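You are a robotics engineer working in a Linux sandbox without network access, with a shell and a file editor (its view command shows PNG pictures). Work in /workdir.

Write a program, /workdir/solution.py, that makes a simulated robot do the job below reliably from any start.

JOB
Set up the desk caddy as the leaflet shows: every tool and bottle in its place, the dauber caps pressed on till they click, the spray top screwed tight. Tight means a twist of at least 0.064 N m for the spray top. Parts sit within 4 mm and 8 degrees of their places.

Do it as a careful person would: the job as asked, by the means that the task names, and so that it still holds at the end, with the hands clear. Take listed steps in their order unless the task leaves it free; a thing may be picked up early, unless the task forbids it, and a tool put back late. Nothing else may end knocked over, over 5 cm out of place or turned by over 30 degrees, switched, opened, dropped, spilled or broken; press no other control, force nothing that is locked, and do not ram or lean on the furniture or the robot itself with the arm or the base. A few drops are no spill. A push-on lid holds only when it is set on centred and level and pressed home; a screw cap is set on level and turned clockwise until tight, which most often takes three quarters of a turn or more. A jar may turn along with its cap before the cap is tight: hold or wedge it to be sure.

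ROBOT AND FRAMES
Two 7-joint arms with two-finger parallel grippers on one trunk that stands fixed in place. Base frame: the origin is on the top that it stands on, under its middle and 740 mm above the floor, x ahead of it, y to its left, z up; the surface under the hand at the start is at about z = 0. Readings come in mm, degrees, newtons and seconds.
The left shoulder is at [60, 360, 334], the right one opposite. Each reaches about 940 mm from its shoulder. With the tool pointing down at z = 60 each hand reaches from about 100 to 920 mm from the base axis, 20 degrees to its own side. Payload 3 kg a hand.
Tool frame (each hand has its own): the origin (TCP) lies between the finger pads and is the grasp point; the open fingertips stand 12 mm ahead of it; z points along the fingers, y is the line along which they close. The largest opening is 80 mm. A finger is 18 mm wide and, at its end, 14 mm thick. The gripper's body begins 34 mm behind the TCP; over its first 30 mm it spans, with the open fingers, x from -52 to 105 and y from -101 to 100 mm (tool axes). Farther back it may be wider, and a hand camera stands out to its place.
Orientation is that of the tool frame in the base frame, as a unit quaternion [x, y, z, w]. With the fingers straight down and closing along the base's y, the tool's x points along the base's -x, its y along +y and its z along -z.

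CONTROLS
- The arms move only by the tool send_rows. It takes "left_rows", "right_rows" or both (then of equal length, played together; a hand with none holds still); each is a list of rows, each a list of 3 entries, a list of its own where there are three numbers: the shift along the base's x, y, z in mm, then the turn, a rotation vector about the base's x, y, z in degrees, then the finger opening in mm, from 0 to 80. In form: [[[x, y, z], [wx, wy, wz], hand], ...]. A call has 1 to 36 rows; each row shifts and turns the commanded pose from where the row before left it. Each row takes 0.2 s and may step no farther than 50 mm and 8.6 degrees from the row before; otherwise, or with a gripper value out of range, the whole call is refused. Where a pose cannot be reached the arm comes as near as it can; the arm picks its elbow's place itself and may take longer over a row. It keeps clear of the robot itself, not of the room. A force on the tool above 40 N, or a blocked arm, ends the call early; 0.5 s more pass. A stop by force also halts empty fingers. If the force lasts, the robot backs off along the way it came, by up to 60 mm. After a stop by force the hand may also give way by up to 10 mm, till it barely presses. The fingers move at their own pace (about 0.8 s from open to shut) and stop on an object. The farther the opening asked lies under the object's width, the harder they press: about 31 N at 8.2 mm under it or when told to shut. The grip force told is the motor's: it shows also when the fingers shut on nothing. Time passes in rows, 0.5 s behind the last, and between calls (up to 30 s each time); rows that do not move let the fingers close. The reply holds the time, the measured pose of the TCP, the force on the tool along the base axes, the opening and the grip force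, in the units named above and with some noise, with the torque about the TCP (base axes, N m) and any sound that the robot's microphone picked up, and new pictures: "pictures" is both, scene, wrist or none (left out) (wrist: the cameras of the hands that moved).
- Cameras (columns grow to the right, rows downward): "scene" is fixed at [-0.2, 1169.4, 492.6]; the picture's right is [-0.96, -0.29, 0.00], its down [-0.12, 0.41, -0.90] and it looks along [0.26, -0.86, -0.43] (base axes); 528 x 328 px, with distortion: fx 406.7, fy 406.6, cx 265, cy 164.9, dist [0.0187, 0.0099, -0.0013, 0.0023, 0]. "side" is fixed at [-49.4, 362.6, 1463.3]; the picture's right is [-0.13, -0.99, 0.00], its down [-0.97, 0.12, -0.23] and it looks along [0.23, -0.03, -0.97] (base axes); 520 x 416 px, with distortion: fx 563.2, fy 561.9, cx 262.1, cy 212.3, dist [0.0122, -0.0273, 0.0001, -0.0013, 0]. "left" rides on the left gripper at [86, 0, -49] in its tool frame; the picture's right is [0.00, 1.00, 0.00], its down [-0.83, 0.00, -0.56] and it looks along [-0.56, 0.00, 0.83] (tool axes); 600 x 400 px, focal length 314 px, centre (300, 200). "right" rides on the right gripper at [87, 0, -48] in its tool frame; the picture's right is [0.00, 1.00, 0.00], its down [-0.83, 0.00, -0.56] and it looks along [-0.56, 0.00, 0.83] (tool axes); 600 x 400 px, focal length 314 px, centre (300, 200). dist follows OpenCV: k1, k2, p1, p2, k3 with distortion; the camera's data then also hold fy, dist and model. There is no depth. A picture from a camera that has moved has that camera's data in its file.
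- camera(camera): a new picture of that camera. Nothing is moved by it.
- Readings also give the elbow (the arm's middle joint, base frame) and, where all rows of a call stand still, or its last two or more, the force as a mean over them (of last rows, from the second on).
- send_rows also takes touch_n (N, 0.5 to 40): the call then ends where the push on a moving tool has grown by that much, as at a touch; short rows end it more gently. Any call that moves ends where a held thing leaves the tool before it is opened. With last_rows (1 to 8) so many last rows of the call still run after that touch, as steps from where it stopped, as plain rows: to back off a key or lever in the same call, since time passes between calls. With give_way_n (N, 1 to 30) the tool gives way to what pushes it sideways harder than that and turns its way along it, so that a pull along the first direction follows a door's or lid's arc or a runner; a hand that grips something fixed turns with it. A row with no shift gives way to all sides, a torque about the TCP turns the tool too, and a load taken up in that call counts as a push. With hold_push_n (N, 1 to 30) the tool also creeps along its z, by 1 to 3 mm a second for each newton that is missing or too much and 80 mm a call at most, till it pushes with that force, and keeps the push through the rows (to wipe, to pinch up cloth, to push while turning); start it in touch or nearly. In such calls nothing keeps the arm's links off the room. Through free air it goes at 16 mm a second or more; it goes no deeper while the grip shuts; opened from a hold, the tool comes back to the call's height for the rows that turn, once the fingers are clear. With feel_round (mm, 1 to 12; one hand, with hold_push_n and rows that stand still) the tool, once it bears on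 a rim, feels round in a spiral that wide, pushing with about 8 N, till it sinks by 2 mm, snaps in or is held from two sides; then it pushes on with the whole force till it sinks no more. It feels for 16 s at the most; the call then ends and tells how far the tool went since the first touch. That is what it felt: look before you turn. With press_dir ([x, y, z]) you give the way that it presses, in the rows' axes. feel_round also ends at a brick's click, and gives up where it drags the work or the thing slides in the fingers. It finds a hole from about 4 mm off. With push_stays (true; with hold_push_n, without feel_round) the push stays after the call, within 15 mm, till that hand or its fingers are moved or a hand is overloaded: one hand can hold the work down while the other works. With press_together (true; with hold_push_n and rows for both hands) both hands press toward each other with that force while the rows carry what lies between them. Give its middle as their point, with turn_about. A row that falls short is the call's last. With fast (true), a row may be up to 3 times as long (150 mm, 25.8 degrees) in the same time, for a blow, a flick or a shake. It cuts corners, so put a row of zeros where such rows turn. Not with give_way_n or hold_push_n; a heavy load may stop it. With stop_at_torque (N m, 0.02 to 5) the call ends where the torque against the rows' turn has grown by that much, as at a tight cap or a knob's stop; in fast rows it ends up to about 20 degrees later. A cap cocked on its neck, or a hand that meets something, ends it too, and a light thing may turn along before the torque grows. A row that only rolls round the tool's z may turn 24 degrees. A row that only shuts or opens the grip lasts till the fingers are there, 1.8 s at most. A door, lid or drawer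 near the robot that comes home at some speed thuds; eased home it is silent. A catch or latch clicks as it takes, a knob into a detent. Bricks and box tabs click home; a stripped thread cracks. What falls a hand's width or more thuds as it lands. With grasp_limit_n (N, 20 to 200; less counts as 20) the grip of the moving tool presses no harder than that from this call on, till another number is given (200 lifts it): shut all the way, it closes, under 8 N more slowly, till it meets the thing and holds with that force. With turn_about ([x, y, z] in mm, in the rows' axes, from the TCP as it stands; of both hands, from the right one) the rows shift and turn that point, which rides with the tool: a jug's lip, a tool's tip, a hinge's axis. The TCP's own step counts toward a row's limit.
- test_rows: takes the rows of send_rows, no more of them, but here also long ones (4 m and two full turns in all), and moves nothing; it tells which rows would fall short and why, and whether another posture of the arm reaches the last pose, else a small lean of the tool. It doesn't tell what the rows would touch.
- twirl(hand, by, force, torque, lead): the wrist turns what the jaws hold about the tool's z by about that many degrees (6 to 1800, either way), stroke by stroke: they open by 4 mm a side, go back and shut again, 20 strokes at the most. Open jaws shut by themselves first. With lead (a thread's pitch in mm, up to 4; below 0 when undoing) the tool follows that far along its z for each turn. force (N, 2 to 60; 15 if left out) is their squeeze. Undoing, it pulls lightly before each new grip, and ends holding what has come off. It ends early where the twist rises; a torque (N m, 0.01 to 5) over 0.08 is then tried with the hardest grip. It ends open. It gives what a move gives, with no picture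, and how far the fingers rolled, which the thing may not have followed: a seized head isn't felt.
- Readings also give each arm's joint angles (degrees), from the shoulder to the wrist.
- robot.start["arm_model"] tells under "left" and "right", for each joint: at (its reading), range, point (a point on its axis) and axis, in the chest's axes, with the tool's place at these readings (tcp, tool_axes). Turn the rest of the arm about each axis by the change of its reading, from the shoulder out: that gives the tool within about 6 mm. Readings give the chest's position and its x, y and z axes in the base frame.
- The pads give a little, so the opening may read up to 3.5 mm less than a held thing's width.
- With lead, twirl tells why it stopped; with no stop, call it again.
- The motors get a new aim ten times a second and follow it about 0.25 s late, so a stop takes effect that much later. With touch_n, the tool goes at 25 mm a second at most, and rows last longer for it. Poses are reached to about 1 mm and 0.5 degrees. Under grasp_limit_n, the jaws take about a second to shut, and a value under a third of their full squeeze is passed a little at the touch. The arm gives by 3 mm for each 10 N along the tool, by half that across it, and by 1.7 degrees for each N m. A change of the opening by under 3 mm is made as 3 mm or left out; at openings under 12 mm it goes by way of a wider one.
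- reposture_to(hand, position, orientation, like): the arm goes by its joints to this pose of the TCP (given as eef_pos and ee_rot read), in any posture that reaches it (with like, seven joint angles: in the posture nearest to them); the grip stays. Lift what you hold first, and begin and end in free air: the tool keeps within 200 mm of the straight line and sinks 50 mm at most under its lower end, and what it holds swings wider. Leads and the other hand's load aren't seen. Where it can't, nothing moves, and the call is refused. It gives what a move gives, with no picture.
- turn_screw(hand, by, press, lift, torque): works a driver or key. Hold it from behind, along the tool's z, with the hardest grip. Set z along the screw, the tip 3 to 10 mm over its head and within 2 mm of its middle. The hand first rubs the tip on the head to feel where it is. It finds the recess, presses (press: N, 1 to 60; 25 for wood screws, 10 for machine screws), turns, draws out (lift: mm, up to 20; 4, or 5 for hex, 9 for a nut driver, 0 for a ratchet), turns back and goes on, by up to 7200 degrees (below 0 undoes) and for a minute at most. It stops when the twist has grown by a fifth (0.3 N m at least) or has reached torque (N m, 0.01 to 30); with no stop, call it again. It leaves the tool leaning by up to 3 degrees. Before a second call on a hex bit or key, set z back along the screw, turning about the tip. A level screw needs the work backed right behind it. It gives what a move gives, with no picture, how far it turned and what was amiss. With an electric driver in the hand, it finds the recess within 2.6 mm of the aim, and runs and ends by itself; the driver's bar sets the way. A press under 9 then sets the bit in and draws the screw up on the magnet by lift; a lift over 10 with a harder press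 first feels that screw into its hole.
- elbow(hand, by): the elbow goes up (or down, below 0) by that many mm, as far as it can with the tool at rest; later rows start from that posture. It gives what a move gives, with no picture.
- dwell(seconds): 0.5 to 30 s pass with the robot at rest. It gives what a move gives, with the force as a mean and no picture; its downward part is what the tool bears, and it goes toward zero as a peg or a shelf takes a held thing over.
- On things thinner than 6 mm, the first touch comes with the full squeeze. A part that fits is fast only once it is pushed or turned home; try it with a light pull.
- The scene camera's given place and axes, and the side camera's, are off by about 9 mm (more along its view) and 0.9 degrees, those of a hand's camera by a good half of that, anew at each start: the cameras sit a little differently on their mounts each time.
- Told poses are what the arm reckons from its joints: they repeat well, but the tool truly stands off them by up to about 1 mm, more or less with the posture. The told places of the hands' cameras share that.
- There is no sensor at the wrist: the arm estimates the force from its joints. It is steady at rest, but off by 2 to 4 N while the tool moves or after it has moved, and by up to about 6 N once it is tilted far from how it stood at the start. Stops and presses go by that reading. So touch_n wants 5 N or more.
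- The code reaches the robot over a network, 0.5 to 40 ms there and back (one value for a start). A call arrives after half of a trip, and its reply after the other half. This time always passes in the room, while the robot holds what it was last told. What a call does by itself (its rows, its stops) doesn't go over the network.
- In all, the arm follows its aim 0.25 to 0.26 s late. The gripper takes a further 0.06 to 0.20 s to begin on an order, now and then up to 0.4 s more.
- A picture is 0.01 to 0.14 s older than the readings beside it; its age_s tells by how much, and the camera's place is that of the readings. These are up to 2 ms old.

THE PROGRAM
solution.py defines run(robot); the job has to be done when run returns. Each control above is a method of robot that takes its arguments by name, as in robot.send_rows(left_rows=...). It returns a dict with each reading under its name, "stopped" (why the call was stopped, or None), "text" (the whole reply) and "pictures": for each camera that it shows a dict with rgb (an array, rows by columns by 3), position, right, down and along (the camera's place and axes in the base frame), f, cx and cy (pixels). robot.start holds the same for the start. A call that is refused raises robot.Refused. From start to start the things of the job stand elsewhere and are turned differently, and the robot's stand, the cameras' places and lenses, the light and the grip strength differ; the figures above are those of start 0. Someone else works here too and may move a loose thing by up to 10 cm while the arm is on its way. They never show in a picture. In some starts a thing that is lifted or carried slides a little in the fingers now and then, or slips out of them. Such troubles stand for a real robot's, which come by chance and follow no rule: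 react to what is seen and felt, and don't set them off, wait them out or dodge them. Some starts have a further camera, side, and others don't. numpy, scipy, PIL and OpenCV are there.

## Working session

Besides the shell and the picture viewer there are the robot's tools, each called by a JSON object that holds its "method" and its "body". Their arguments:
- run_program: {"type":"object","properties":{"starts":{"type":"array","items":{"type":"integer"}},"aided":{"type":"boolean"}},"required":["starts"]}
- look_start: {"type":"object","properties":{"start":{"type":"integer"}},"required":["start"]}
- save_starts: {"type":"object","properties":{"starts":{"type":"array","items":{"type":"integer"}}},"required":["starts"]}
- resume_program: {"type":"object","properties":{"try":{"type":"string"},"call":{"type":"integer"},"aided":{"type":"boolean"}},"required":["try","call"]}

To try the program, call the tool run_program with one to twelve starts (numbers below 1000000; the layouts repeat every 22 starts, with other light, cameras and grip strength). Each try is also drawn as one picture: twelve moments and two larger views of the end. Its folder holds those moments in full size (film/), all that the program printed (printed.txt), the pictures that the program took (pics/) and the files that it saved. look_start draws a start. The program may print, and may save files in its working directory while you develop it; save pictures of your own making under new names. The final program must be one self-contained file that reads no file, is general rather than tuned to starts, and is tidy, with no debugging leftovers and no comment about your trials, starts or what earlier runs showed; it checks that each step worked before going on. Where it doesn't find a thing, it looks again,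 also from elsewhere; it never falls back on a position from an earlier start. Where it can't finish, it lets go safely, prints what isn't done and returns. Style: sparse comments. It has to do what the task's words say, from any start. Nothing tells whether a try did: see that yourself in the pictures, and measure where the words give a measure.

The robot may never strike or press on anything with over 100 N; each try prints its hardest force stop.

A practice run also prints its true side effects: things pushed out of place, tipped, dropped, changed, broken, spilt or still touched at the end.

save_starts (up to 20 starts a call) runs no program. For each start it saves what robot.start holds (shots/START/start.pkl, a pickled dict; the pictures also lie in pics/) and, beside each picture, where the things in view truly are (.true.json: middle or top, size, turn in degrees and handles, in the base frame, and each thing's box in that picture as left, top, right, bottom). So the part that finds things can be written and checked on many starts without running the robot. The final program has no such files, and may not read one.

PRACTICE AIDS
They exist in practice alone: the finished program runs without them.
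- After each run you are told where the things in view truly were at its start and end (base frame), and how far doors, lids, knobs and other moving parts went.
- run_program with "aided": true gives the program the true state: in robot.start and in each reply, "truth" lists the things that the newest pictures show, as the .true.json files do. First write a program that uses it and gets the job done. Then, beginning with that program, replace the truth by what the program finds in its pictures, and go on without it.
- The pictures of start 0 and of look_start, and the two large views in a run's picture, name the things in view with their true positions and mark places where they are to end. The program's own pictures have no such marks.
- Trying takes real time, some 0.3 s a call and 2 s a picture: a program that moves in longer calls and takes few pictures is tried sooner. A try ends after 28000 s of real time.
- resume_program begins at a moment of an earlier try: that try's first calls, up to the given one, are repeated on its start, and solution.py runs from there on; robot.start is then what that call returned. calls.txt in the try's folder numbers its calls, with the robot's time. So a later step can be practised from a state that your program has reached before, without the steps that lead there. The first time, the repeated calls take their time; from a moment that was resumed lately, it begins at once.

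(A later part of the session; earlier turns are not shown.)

```bash
cd /workdir; sed -n 1,32p src/20_shapes.py | cut -c1-150; sed -n '/^def outline/,/^def place_by/p' src/30_vision.py | head -24 | cut -c1-150; sed -n '/^def match/,$p' src/30_vision.py | cut -c1-150
```

```text
# ---------------------------------------------------------------- shapes

# mean, then the lower triangle of the spread, of (log red/green, log blue/green, log brightness) over the table's
COLOURS = {
    "table": (0.00, 0.00, -0.10, 0.028, 0.008, 0.021, 0.018, 0.038, 0.280),
    "blue": (0.03, 0.16, 0.37, 0.030, -0.002, 0.023, 0.039, 0.015, 0.224),
    "shade": (-0.02, 0.19, -0.26, 0.084, -0.028, 0.026, 0.288, -0.040, 0.314),
    "wood": (0.37, -0.21, 0.04, 0.051, -0.047, 0.050, 0.026, 0.173, 0.338),
    "white": (0.19, 0.12, 0.58, 0.024, 0.003, 0.025, 0.040, 0.047, 0.125),
    "black": (0.16, 0.07, -1.11, 0.076, 0.015, 0.052, -0.012, 0.041, 0.462),
    "teal": (-0.48, 0.08, -0.50, 0.262, 0.008, 0.044, 0.157, 0.045, 0.221),
    "pink": (0.64, 0.22, -0.18, 0.102, 0.023, 0.038, -0.012, 0.037, 0.228),
    "navy": (0.07, 0.69, -1.03, 0.126, 0.043, 0.211, 0.194, -0.102, 0.257),
    "lilac": (0.31, 0.35, -0.01, 0.051, 0.049, 0.070, -0.008, -0.240, 0.316),
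    "slate": (0.16, 0.30, -0.35, 0.057, 0.011, 0.026, 0.008, 0.056, 0.163),
    "red": (0.55, 0.09, 0.03, 0.266, 0.023, 0.028, -0.206, 0.075, 0.245),
    "pale": (0.26, 0.05, -0.03, 0.042, -0.004, 0.036, 0.017, -0.010, 0.231),
    "rose": (0.34, 0.08, 0.16, 0.042, 0.004, 0.027, -0.024, 0.096, 0.209),
    "steel": (0.21, 0.03, 0.25, 0.044, -0.009, 0.040, 0.028, 0.180, 0.210),
    "cream": (0.25, -0.16, 0.48, 0.055, -0.040, 0.039, -0.040, 0.011, 0.157),
    "mint": (-0.22, -0.05, 0.12, 0.064, 0.014, 0.025, 0.036, 0.116, 0.166),
    "denim": (0.07, 0.28, -0.17, 0.042, -0.029, 0.046, -0.006, 0.073, 0.219),
    "card": (0.21, 0.05, 0.23, 0.035, -0.003, 0.033, 0.022, -0.003, 0.249),
    "ply": (0.32, -0.14, 0.35, 0.040, -0.036, 0.039, -0.021, 0.060, 0.185),
    "frost": (0.15, 0.10, 0.14, 0.039, 0.019, 0.028, 0.093, 0.073, 0.140),
    "tan": (0.16, -0.06, -0.54, 0.083, -0.018, 0.038, -0.049, 0.144, 0.262),
    "mirror": (0.02, -0.02, -0.28, 0.052, 0.008, 0.054, 0.053, 0.095, 0.140),
    "hair": (0.16, 0.06, -0.97, 0.105, 0.036, 0.033, -0.322, 0.076, 0.531),
    "chrome": (0.20, 0.01, -0.00, 0.056, -0.036, 0.062, 0.027, 0.102, 0.255),
    "ivory": (0.21, -0.01, 0.49, 0.042, -0.038, 0.047, -0.035, 0.102, 0.213),
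    "glaze": (0.17, 0.07, -0.12, 0.098, 0.019, 0.049, 0.063, 0.020, 0.280),
    "bore": (0.23, 0.05, -0.25, 0.026, -0.001, 0.024, -0.049, 0.210, 0.322),
def outline(shape, pose, view, hidden=None):
    """The edges of a shape that a view shows: points, their outward image normals, and the colours on both sides."""
    P, T, n1, n2, c1, c2, bulging = shape.edges
    ray = unit(pose.inv()(view.pose.p) - P)
    f1, f2 = (n1 * ray).sum(1), (n2 * ray).sum(1)
    limb = bulging & (f1 * f2 < 0)
    crease = (np.minimum(f1, f2) > 0.15) & ((c1 != c2) | ((n1 * n2).sum(1) < 0.6))
    k = np.flatnonzero((limb | crease) & (abs((T * ray).sum(1)) < 0.97))
    path = P[k, None] + ray[k, None] * np.geomspace(1.5, 2 * shape.reach, 14)[:, None]
    k = k[~shape.holds(path, -0.25).any(1)]
    if hidden:
        k = k[~hidden(pose(P[k]), view.pose.p)]
    P, T, ray, n1, n2, limb = P[k], T[k], ray[k], n1[k], n2[k], limb[k]
    across = unit(np.cross(T, ray))
    away = np.where(limb[:, None], n1 + n2, (n2 - n1) * np.where(bulging[k], 1, -1)[:, None])
    flat = norm(away) < 1e-3
    away[flat] = UP
    across *= np.where((across * away).sum(1) < 0, -1, 1)[:, None]
    first = ~limb | (f1[k] > 0)
    inner = np.where(first, c1[k], c2[k])
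    outer = np.where(limb, np.where(first, c2[k], c1[k]), c2[k])
    outer[limb & (outer != COLOUR["shade"])] = -1
    uv = view.project(pose(P))[0]
    along = unit(view.project(pose(P + 0.1 * T))[0] - uv)
def match(shape, p, R, views, count=160):
    """How well poses fit the pictures: the right colours within the outline, and not around it."""
    P, N, C = (v[:count] for v in shape.skin)
    H, n1, n2, tint = (v[:count] for v in shape.halo)
    total, weight = np.zeros(len(p)), np.zeros(len(p))
    for view in views:
        camera = view.pose
        uv, depth = view.project(p + R @ shape.centre)
        slack = shape.reach * view.f / np.maximum(depth, 1)
        k = np.flatnonzero((depth > 10) & (abs(uv - view.middle) < view.middle + slack[:, None]).all(1))
        axes = (R[k].transpose(0, 2, 1) @ camera.R).astype(np.float32)
        origin = ((p[k] - camera.p) @ camera.R).astype(np.float32)[:, None]
        eye = np.einsum("nji,nj->ni", R[k], camera.p - p[k])
        far = norm(eye - shape.centre)[:, None]

        def share(points, heed, *colours):
            code = view.codes(view.flatten(points.astype(np.float32) @ axes + origin)[0])
            shown, like = heed * (code != BLIND), np.max([LIKENESS[code, c] for c in colours], 0)
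            return (like * shown).sum(1) / (shown.sum(1) + 1e-6), shown.sum(1) / (heed.sum(1) + 1e-6)

        inside, shown = share(P, np.maximum(eye @ N.T - (N * P).sum(1), 0) / far, C)
        limb = (eye @ n1.T - (n1 * H).sum(1) + 3) * (eye @ n2.T - (n2 * H).sum(1) + 3) < 0.06 * far ** 2
        around, _ = share(H, limb, tint, shape.colour)
        heed = shown ** 2 * (300 / np.maximum(far[:, 0], 150))
        total[k] += heed * (inside - 0.7 * around)
        weight[k] += heed
    return total / (weight + 0.1)


def shake(pose, frame, x):
    """Copies of a pose, each shifted and turned by a row of x in the axes of frame."""
    turns = frame.R @ rotmat(x[:, 3:]) @ frame.R.T
    return frame.p + x[:, :3] @ frame.R.T + turns @ (pose.p - frame.p), turns @ pose.R


def polish(shape, pose, views, sigma, frame=None, rounds=5, count=120):
    frame = frame or Pose(pose(shape.centre))
    best, sigma = np.zeros(6), np.asarray(sigma, float)
    for level in 0.62 ** np.arange(rounds):
        x = best + level * sigma * DICE.normal(size=(count, 6)) * (np.arange(count) > 0)[:, None]
        score = match(shape, *shake(pose, frame, x), views)
        score -= 0.004 * ((x / np.maximum(sigma, 1e-6)) ** 2).sum(1)
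        best = x[np.argsort(-score)[:3 if level > 0.3 else 8]].mean(0)
    p, R = shake(pose, frame, best[None])
    return Pose(p[0], R[0]), match(shape, p, R, views, 400)[0]


def search(shape, views, low, high, rests, allowed, keep=4):
    """The best allowed places for a shape within a rectangle, as (score, pose); rests are poses over the origin."""
    step = shape.grain
    grid = np.mgrid[low[0]:high[0]:step, low[1]:high[1]:step, 0:1].reshape(3, -1).T
    grid = grid[allowed(grid)]
    P, _, C = shape.skin
    found = []
    for rest in rests:
        anchor = P[norm(P - shape.centre).argmin()] if not shape.holds(shape.centre) else shape.centre
        alike = LIKENESS[:, np.flatnonzero(np.bincount(C) > 20)].max(1)
        codes = np.array([view.codes(view.project(grid + rest(anchor) * UP)[0]) for view in views])
        evidence = alike[codes].sum(0) / ((codes != BLIND).sum(0) + 0.3)
        cells = np.argsort(-evidence)[:2500]
        cells = grid[cells[evidence[cells] > 0.3]]
        span = norm((rest(shape.corners) - rest(anchor))[:, :2]).max()
        turning = shape.order > 0 or 1 < rest.tilt() < 179
        yaws = np.arange(*shape.yaws, np.clip(np.degrees(2 * step / span), 5, 30)) if turning else np.zeros(1)
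        R = np.tile(rz(yaws), (len(cells), 1, 1))
        p = np.repeat(cells, len(yaws), 0) + R @ (rest.p - rest(anchor) * (1, 1, 0))
        R = R @ rest.R
        for count, left in ((30, 4000), (80, 400), (160, 300)):
            if len(p) > left or count == 160:
                score = np.concatenate([match(shape, p[i:i + 8000], R[i:i + 8000], views, count)
                                        for i in range(0, max(len(p), 1), 8000)])
                k = np.argsort(-score)[:left]
                p, R = p[k], R[k]
        sigma = (step, step, 0, 0, 0, np.degrees(1.5 * step / span) * turning)
        for _ in range(keep):
            if len(p):
                pose, score = polish(shape, Pose(p[0], R[0]), views, sigma, rounds=4, count=60)
                if shape.reach > 100 and score > 0.1:
                    pose, score = polish(shape, pose, views, (10, 10, 0, 0, 0, 1.5), rounds=7, count=250)
                found.append((score, pose))
                other = norm(p + R @ shape.centre - pose(shape.centre)) > 0.6 * np.sort(shape.size)[1] + 5
                other |= turning & ((R * pose.R).sum((1, 2)) < 1.5)
                other[0] = False
                p, R = p[other], R[other]
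    return sorted(found, key=lambda f: -f[0])


def outline(shape, pose, view, hidden=None):
    """The edges of a shape that a view shows: points, their outward image normals, and the colours on both sides."""
    P, T, n1, n2, c1, c2, bulging = shape.edges
    ray = unit(pose.inv()(view.pose.p) - P)
    f1, f2 = (n1 * ray).sum(1), (n2 * ray).sum(1)
    limb = bulging & (f1 * f2 < 0)
    crease = (np.minimum(f1, f2) > 0.15) & ((c1 != c2) | ((n1 * n2).sum(1) < 0.6))
    k = np.flatnonzero((limb | crease) & (abs((T * ray).sum(1)) < 0.97))
    path = P[k, None] + ray[k, None] * np.geomspace(1.5, 2 * shape.reach, 14)[:, None]
    k = k[~shape.holds(path, -0.25).any(1)]
    if hidden:
        k = k[~hidden(pose(P[k]), view.pose.p)]
    P, T, ray, n1, n2, limb = P[k], T[k], ray[k], n1[k], n2[k], limb[k]
    across = unit(np.cross(T, ray))
    away = np.where(limb[:, None], n1 + n2, (n2 - n1) * np.where(bulging[k], 1, -1)[:, None])
    flat = norm(away) < 1e-3
    away[flat] = UP
    across *= np.where((across * away).sum(1) < 0, -1, 1)[:, None]
    first = ~limb | (f1[k] > 0)
    inner = np.where(first, c1[k], c2[k])
    outer = np.where(limb, np.where(first, c2[k], c1[k]), c2[k])
    outer[limb & (outer != COLOUR["shade"])] = -1
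    uv = view.project(pose(P))[0]
    along = unit(view.project(pose(P + 0.1 * T))[0] - uv)
    normal = along[:, ::-1] * (-1, 1)
    normal *= np.sign(((view.project(pose(P + 0.1 * across))[0] - uv) * normal).sum(1))[:, None]
    shown = (view.codes(uv + 4 * normal) != BLIND) & (view.codes(uv - 4 * normal) != BLIND)
    return pose(P)[shown], normal[shown], inner[shown], outer[shown]


def find_edges(view, uv, normal, inner, outer, reach):
    """Offset along each normal to the likeliest edge within reach pixels, and its clarity."""
    s = np.arange(-np.ceil(reach) - 3, np.ceil(reach) + 3.1, 0.5)
    line = uv[:, None] + s[:, None] * normal[:, None]
    profile = 0
    for side in (-1.2, 0, 1.2):
        at = (line + side * normal[:, None, ::-1] * (-1, 1)).astype(np.float32)
        profile = profile + cv2.remap(view.rgb, at[..., 0], at[..., 1], cv2.INTER_LINEAR).astype(np.float32) / 3
    profile = ndimage.gaussian_filter1d(profile, 1.2, axis=1)
    slope = profile[:, 7:-5] - profile[:, 5:-7]
    slope = norm(slope - 0.6 * slope.mean(2, keepdims=True)) / np.sqrt(profile[:, 6:-6].mean(2) + 30)
    code = view.codes(line)
    own = LENIENT[code, inner[:, None]]
    beyond = np.where((outer >= 0)[:, None], LENIENT[code, outer[:, None]], 1 - own)
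    clarity = slope / (slope + 0.6) * (0.3 + 0.7 * own[:, 1:-11]) * (0.3 + 0.7 * beyond[:, 11:-1])
    s = s[6:-6]
    peak = np.zeros_like(slope, bool)
    peak[:, 1:-1] = (slope[:, 1:-1] >= slope[:, :-2]) & (slope[:, 1:-1] > slope[:, 2:]) & (slope[:, 1:-1] > 0.2)
    k = np.clip((peak * clarity * np.exp(-0.7 * (s / reach) ** 2)).argmax(1), 1, len(s) - 2)
    i = np.arange(len(k))
    before, top, after = slope[i, k - 1], slope[i, k], slope[i, k + 1]
    return s[k] + 0.25 * (before - after) / np.minimum(before - 2 * top + after, -1e-6), (peak * clarity)[i, k]


def image_pull(view, uv, depth, normal):
    """How many pixels points move along their image normals for each mm along the camera's axes."""
    return np.c_[normal * view.f, -(normal * (uv - view.middle)).sum(1)] / depth[:, None]


def place_by_fingers(views):
    """Finds a camera's place on the hand from where the open fingers' dark pads meet their light shells."""
    grey = np.median([view.rgb.mean(2) for view in views], 0).astype(np.float32)
    view, s = views[0], np.arange(-30, 30.1, 0.25)
    for _ in range(3):
        A, b = [], []
        for start, end, lighter in (*PAD_EDGES, *PAD_EDGES * (1, -1, 1)):
            uv, depth = view.project(view.tool(np.linspace(start, end, 15)))
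            normal = unit(uv[-1] - uv[0])[::-1] * (-1, 1)
            normal *= np.sign(normal @ (view.project(view.tool(start + lighter))[0] - uv[0]))
            shown = uv[:, 1] < len(grey) - 4
            if shown.sum() < 6:
                continue
            uv, depth = uv[shown], depth[shown]
            at = (uv[:, None] + s[:, None] * normal).astype(np.float32)
            profile = cv2.remap(grey, at[..., 0], at[..., 1], cv2.INTER_LINEAR, borderMode=cv2.BORDER_REPLICATE).mean(0)
            slope = ndimage.gaussian_filter1d(profile, 4, order=1)
            weight = np.maximum(slope - 0.7 * slope.max(), 0)
            A.append(image_pull(view, uv, depth, np.tile(normal, (len(uv), 1))).mean(0))
            b.append(weight @ s / (weight.sum() + 1e-9))
        view.camera.error = view.camera.error @ Pose(-np.linalg.lstsq(A, b, rcond=None)[0])
    view.camera.doubt = (0.02, 0.02, 0.02, 0.5, 0.5, 0.5)


def fit(shape, pose, views, sigma, frame=None, hidden=None, slack=2.5, cameras=()):
    """Pose that lays the shape's edges on those in the pictures, and the share of them that it finds there.

    sigma: how far it may be off, along and about the axes of frame; slack: the first error allowed for, in mm.
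    The mounting errors of the given cameras are fitted along with it."""
    frame = frame or Pose(pose(shape.centre))
    local, errors = frame.inv() @ pose, [camera.error for camera in cameras]
    prior = 1 / np.maximum(np.concatenate([sigma, *(camera.doubt for camera in cameras)]), 1e-4) ** 2
    x, support = np.zeros(len(prior)), 0.0
    for level in np.geomspace(slack, 0.4, 3 + int(slack > 1.6) + int(slack > 5)):
        A, b, w, reaches = [], [], [], []
        for view in views:
            P, normal, inner, outer = outline(shape, pose, view, hidden)
            if len(P) < 6:
                continue
            uv, depth = view.project(P)
            reach = max(2.0, level * view.f / np.median(depth) + 1)
            offset, clarity = find_edges(view, uv, normal, inner, outer, reach)
            g = image_pull(view, uv, depth, normal)
            pull = g @ view.pose.R.T @ frame.R
            rows = [pull, np.radians(np.cross((P - frame.p) @ frame.R - x[:3], pull))]
            for camera in cameras:
                rows += [v * (camera is view.camera) for v in (-g, -np.radians(np.cross(view.pose.inv()(P), g)))]
            A.append(np.hstack(rows))
            b.append(offset)
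            w.append(clarity)
            reaches.append(np.full(len(P), reach))
        if not A:
            break
        A, b, w, reaches = (np.concatenate(v) for v in (A, b, w, reaches))
        step = np.zeros(len(x))
        for share in (0.8, 0.5, 0.35, 0.3, 0.3):
            heed = 0.6 * w / (1 + ((b - A @ step) / (share * reaches)) ** 2) ** 2
            step = np.linalg.solve(A.T @ (heed[:, None] * A) + np.diag(prior), A.T @ (heed * b) - prior * x)
        x += step
        pose = frame.nudged(x) @ local
        for k, camera in enumerate(cameras):
            camera.error = errors[k].nudged(x[6 + 6 * k:])
        support = np.mean((abs(b - A @ step) < 1.2) & (w > 0.08))
    return pose, support
```

```bash
cd /workdir && ls && wc -l src/*.py solution.py
```

```text
__pycache__
dev
pics
runs
shots
solution.py
src
start0
view
   208 src/10_kin.py
   268 src/20_shapes.py
   313 src/30_vision.py
   223 src/40_world.py
   277 src/50_arm.py
   430 src/60_plan.py
   213 src/70_pilot.py
   258 src/75_lookout.py
   417 src/80_job.py
  2711 solution.py
  5318 total
```

```bash
cd /workdir && cat src/75_lookout.py
```

```text
# ---------------------------------------------------------------- looking

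CERTAIN, SURE, LIKELY = 0.45, 0.38, 0.15
SURVEY = [(440, y) for y in (665, 475, 285, 95)] + [(200, y) for y in (95, 285, 475, 665)]


def around(point, by):
    return np.maximum(point[:2] - by, DESK[0]), np.minimum(point[:2] + by, DESK[1])


class Lookout:
    def __init__(self, pilot):
        self.pilot, self.planner = pilot, pilot.planner
        self.world, self.arms = self.planner.world, self.planner.arms

    def backdrop(self, arm):
        """The robot's own parts, where this arm's camera might take them for something else."""
        screens = arm.link_screens()[:17] + self.planner.other(arm).link_screens()
        return screens + [part.corners.reshape(-1, 3) for part in SHAPES["mast"].parts]

    def survey(self, scatter=0):
        """Pictures of the whole desk from above, by one arm after the other."""
        views = []
        for arm in self.arms:
            for x, y in SURVEY + DICE.uniform(-scatter, scatter, (len(SURVEY), 2)):
                for yaw in (0, -35, 35, -70):
                    R = tool_axes(yaw * arm.side, 34 if x < 320 else 28 - scatter / 5)
                    tool = Pose((x, y * arm.side, 420) - R @ EYE.p, R)
                    q, ok = (v[0] for v in arm.chain.postures(tool.p[None], R[None]))
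                    ok &= arm.chain.slack(q) > 4
                    if ok.any() and arm.swing(tool, q[ok.argmax()]):
                        views.append(arm.look().without(*self.backdrop(arm), edge=1))
                        break
            arm.swing(arm.berth.tool, arm.berth.posture)
        return views

    def look_at(self, point, distances, taken=(), arms=None, alone=True):
        """A new view of a point, by the free hand that has it easiest."""
        options = []
        for arm in arms or self.planner.free_arms():
            stations = self.planner.viewpoints(arm, point, distances, taken, alone)
            if stations:
                options.append((stations[0].cost + 2 * arm.parked, arm, stations))
        if not options:
            raise NoWay("there is nowhere to look from")
        _, arm, stations = min(options, key=lambda option: option[0])
        self.pilot.travel(arm, stations, opening=80, alone=alone)
        return arm.look()

    def calibrate(self, views, *slacks):
        caddy, cameras = self.world["caddy"], [arm.camera for arm in self.arms]
        for slack in slacks:
            caddy.pose, _ = fit(caddy.shape, caddy.pose, views, (10, 10, 0, 0, 0, 5), slack=slack, cameras=cameras)
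            for camera in cameras:
                place_by_fingers([view for view in views if view.camera is camera][:8])

    def take_stock(self, scatter):
        """Finds the caddy, learns on it how the cameras sit, and finds all the rest."""
        world, caddy = self.world, self.world["caddy"]
        for arm in self.arms:
            out = (arm.pose.p - arm.chain.shoulder) * (1, 1, 0)
            with suppress(NoWay):
                arm.glide(arm.pose.shifted(min(0, 450 - norm(out)) * unit(out)).at_height(380))
        for arm in self.arms:
            arm.swing(arm.berth.tool, arm.berth.posture)
        for more in (0, 50):
            views = self.survey(min(scatter + more, 60))
            if self.find_caddy(views) and self.find_leaflet(views):
                break
        if caddy.pose is None:
            raise Setback("the caddy is nowhere to be seen")
        world.map_clutter(views)
        for arm in self.arms[::-1]:
            close = []
            for _ in range(2):
                with suppress(NoWay):
                    close.append(self.look_at(caddy.pose(UP * 30), (240, 460), close, [arm]))
            views += close
            self.calibrate(views, 3, 1.5)
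        self.find_all(views)

    def find_caddy(self, views):
        world, caddy = self.world, self.world["caddy"]
        caddy.pose, sure = world.find(caddy, views)
        if sure > LIKELY:
            self.calibrate(views, 10, 6)
            either_way = [world.settle(caddy, caddy.pose @ flat_pose(0, 0, 0, yaw), views, BARE, 14)[0] for yaw in (0, 180)]
            caddy.pose, sure = max((world.settle(caddy, pose, views, BARE) for pose in either_way), key=lambda found: found[1])
            self.calibrate(views, 6, 3, 2)
        caddy.pose = caddy.pose if sure > 0.25 else None
        return sure > 0.25

    def find_leaflet(self, views):
        leaflet, y = self.world["leaflet"], self.world["caddy"].pose.p[1]
        pose, sure = self.world.find(leaflet, views, ((400, y - 300), (800, y + 300)))
        if sure > SURE:
            fits = [fit(leaflet.shape, pose @ Pose((aside, 0, 0)), views, (8, 8, 0.3, 0.1, 0.1, 2), slack=10)
                    for aside in range(-80, 81, 8)]
            leaflet.pose = max(fits, key=lambda fitted: fitted[1])[0]
            self.world.wall = leaflet.pose(leaflet.shape.corners)[:, 0].max()
        return sure > SURE

    def find_all(self, views):
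        world = self.world
        for name in (*STANDS, "cup", *WELLS, *CAPS, "spray top"):
            thing = world[name]
            if thing.pose is None:
                pose, sure = world.find(thing, views, shape=LOADED.get(name))
                thing.pose = pose if sure > SURE else None
                for rider, place in STANDS.get(name, {}).items() if thing.pose else ():
                    pose, sure = world.settle(world[rider], thing.pose @ place, views, world.relief(clutter=False), 2)
                    if sure > LIKELY:
                        world[rider].pose, world[rider].host = pose, thing
        world.map_clutter(views)
        for thing in world.things.values():
            if thing.pose is not None:
                world.explain_clutter(thing)

    def sight(self, thing, views, enough=CERTAIN):
        """Tells whether the views show the thing about where it should be, and notes exactly where."""
        relief = self.world.relief(thing, clutter=False)
        pose, sure = self.world.settle(thing, thing.pose, views, relief)
        if not sure:
            # With no clear edge in sight, the colours have to tell.
            like, seen = self.world.likeness(thing, thing.pose, views, relief)
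            pose, sure = thing.pose, 0.6 * like * (seen > 0.1)
        if sure > enough:
            self.world.move(thing, pose)
            thing.doubted = False
            if thing.kind == "cup" and thing.seated and abs(twist(pose.R @ self.world.seat(thing).R.T)) > 6:
                thing.host = None
        return sure > enough

    def audit(self, view):
        """Notes what the view should show and doesn't."""
        world = self.world
        for thing in world.things.values():
            loose = thing.host is None and thing.pose is not None and all(arm.held is not thing for arm in self.arms)
            if loose and thing.name != "leaflet" and norm(thing.centre - view.pose.p) < 450:
                like, seen = world.likeness(thing, thing.pose, [view], world.relief(thing, clutter=False))
                thing.doubted |= bool(seen > 0.2 and like < LIKELY)

    def spot(self, thing, views, area):
        """Looks for a thing in the views: where it was, on its stand, or standing or lying anywhere in the area."""
        world = self.world
        if thing.pose is not None:
            if self.sight(thing, views):
                return True
            stand = thing.host if thing.host and thing.host.name in STANDS else None
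            if stand and self.spot(stand, views, area) and self.sight(thing, views, LIKELY):
                return True
        best, sure = None, SURE
        for floor, tilt in product((0, 30, 20, 14, FLOOR) if thing.name in SEATS else (0,), thing.shape.rests):
            shape = LOADED.get(thing.name) if thing.pose is None else None
            pose, surer = world.find(thing, views, area, [thing.shape.resting(tilt, floor)], shape)
            if surer > sure:
                best, sure = pose, surer + 0.03
        if thing.pose is not None and self.sight(thing, views, LIKELY if best is None else sure - 0.1):
            return True
        if best is not None:
            world.place(thing, best)
        return best is not None

    def seek(self, thing):
        """Looks for a thing from several sides where it was last or should be, then all over the desk."""
        world = self.world
        for name, load in STANDS.items():
            if thing.name in load and thing.pose is None and thing.last_place is None:
                if world[name].pose is None:
                    self.seek(world[name])
                thing.pose, thing.host = world[name].pose @ load[thing.name], world[name]
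        views, near = [], thing.last_place if thing.pose is None else thing.centre
        for reach in (150, 200, 300) if near is not None else ():
            with suppress(NoWay):
                views.append(self.look_at(near * (1, 1, 0), (120 + reach, 300 + reach), views))
            if len(views) > 1 and self.spot(thing, views, around(near, reach + thing.shape.reach)):
                for other in world.things.values():
                    if other.doubted:
                        self.sight(other, views)
                return
        for arm in self.arms:
            self.pilot.park(arm)
        if not self.spot(thing, self.survey(50), DESK):
            world.lose(thing, near)
            raise Impasse(f"the {thing.name} is nowhere to be seen")

    def check_hold(self, arm, views, over_seat=False):
        """Measures how the thing sits in the fingers. The hand's own camera mostly just suspects that it has slid."""
        thing, (hold, level), own = arm.held, arm.taken, views[0].camera is arm.camera
        frame, relief = arm.pose @ level, self.world.relief(thing, *self.world.riders(thing), clutter=False)
        long = thing.kind in TOOLS
        if own and long and not over_seat:
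            return

        def fitted(pose, sigma):
            pose, support = fit(thing.shape, pose, views, sigma, frame, relief.hides, 2.0 if own else 3.0)
            return pose, support * self.world.likeness(thing, pose, views, relief)[0]

        sigma = (2, 1.5, 2, 0.7, 1.5, 0.7) if not own else (0.4, 0.2, 0.6, 0.3 + 0.4 * long, 0.4 + long, 0.3)
        pose, sure = fitted(arm.pose @ hold, sigma)
        slid, _ = polish(thing.shape, pose, views, (10, 0.5, 10, 0.5, 8, 0.5), frame, rounds=7, count=200)
        slid, surer = fitted(slid, (3, 0.2 if own else 1.5, 3, 0.3, 3, 0.3))
        far = norm(slid(thing.shape.corners) - pose(thing.shape.corners)).max() > 4
        arm.slid = arm.pose.inv() @ slid if far and surer > sure + (0.12 if own else 0.04) else None
        if arm.slid and (not own or long or arm.balks > 1):
            pose, sure, arm.taken, arm.slid = slid, surer, (arm.slid, level), None
        if sure < 0.1 and arm.width < 2:
            raise Dropped(arm)
        arm.hold, thing.pose = arm.pose.inv() @ pose, pose

    def caddy_in(self, views, held):
        """The caddy's pose as these views have it, with their cameras' errors."""
        caddy = self.world["caddy"]
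        hidden = self.world.relief(held, caddy, clutter=False).hides
        views = [view.without(held.pose(held.shape.points[::5])) for view in views]
        return fit(caddy.shape, caddy.pose, views, (2, 2, 1, 0.3, 0.3, 1), hidden=hidden, slack=2.0)[0]

    def witness(self, arm):
        """Views by the other hand of what this one holds over its seat, brought in line with each other."""
        views, other = [], self.planner.other(arm)
        other.trail.clear()
        for _ in range(3):
            with suppress(NoWay):
                if len(views) < 2:
                    view = self.look_at(arm.held.pose.p, (220, 520), views, [other], alone=False)
                    views.append(view.without(*arm.screens(), edge=3))
        with suppress(NoWay):
            other.retrace()
        for view in views[1:]:
            view.told = self.caddy_in(views[:1], arm.held) @ self.caddy_in([view], arm.held).inv() @ view.told
        return views

    def sight_seat(self, thing, views):
        """Where the held thing belongs, as these views show it, or None if they don't."""
        world, caddy = self.world, self.world["caddy"]
        host, views = world[SEATS[thing.name].host], [view.without(thing.pose(thing.shape.points[::5])) for view in views]
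        if not self.sight(caddy, views, LIKELY):
            return None
        pose = self.caddy_in(views, thing)
        if host is not caddy:
            relief, sigma = world.relief(thing, host, clutter=False), (1, 1, 0.1, 0.05, 0.05, 3 * host.shape.order)
            pose = fit(host.shape, pose @ caddy.pose.inv() @ host.pose, views, sigma, hidden=relief.hides, slack=2)[0]
            like, seen = world.likeness(host, pose, views, relief)
            if seen > 0.05 and like < LIKELY:
                return None
        seat = pose @ SEATS[thing.name].place
        return flat_pose(*seat.p, twist(seat.R))

    def inspect(self):
        """Looks the caddy over, and doubts what doesn't show in its seat."""
        world, views = self.world, []
        for _ in range(3):
            with suppress(NoWay):
                views.append(self.look_at(world["caddy"].pose(UP * 40), (280, 420), views))
        for thing in world.things.values():
            if thing.seated:
                like, seen = world.likeness(thing, thing.pose, views, world.relief(thing, clutter=False))
                thing.doubted = bool(seen > 0.1 and like < 2 * LIKELY)
```

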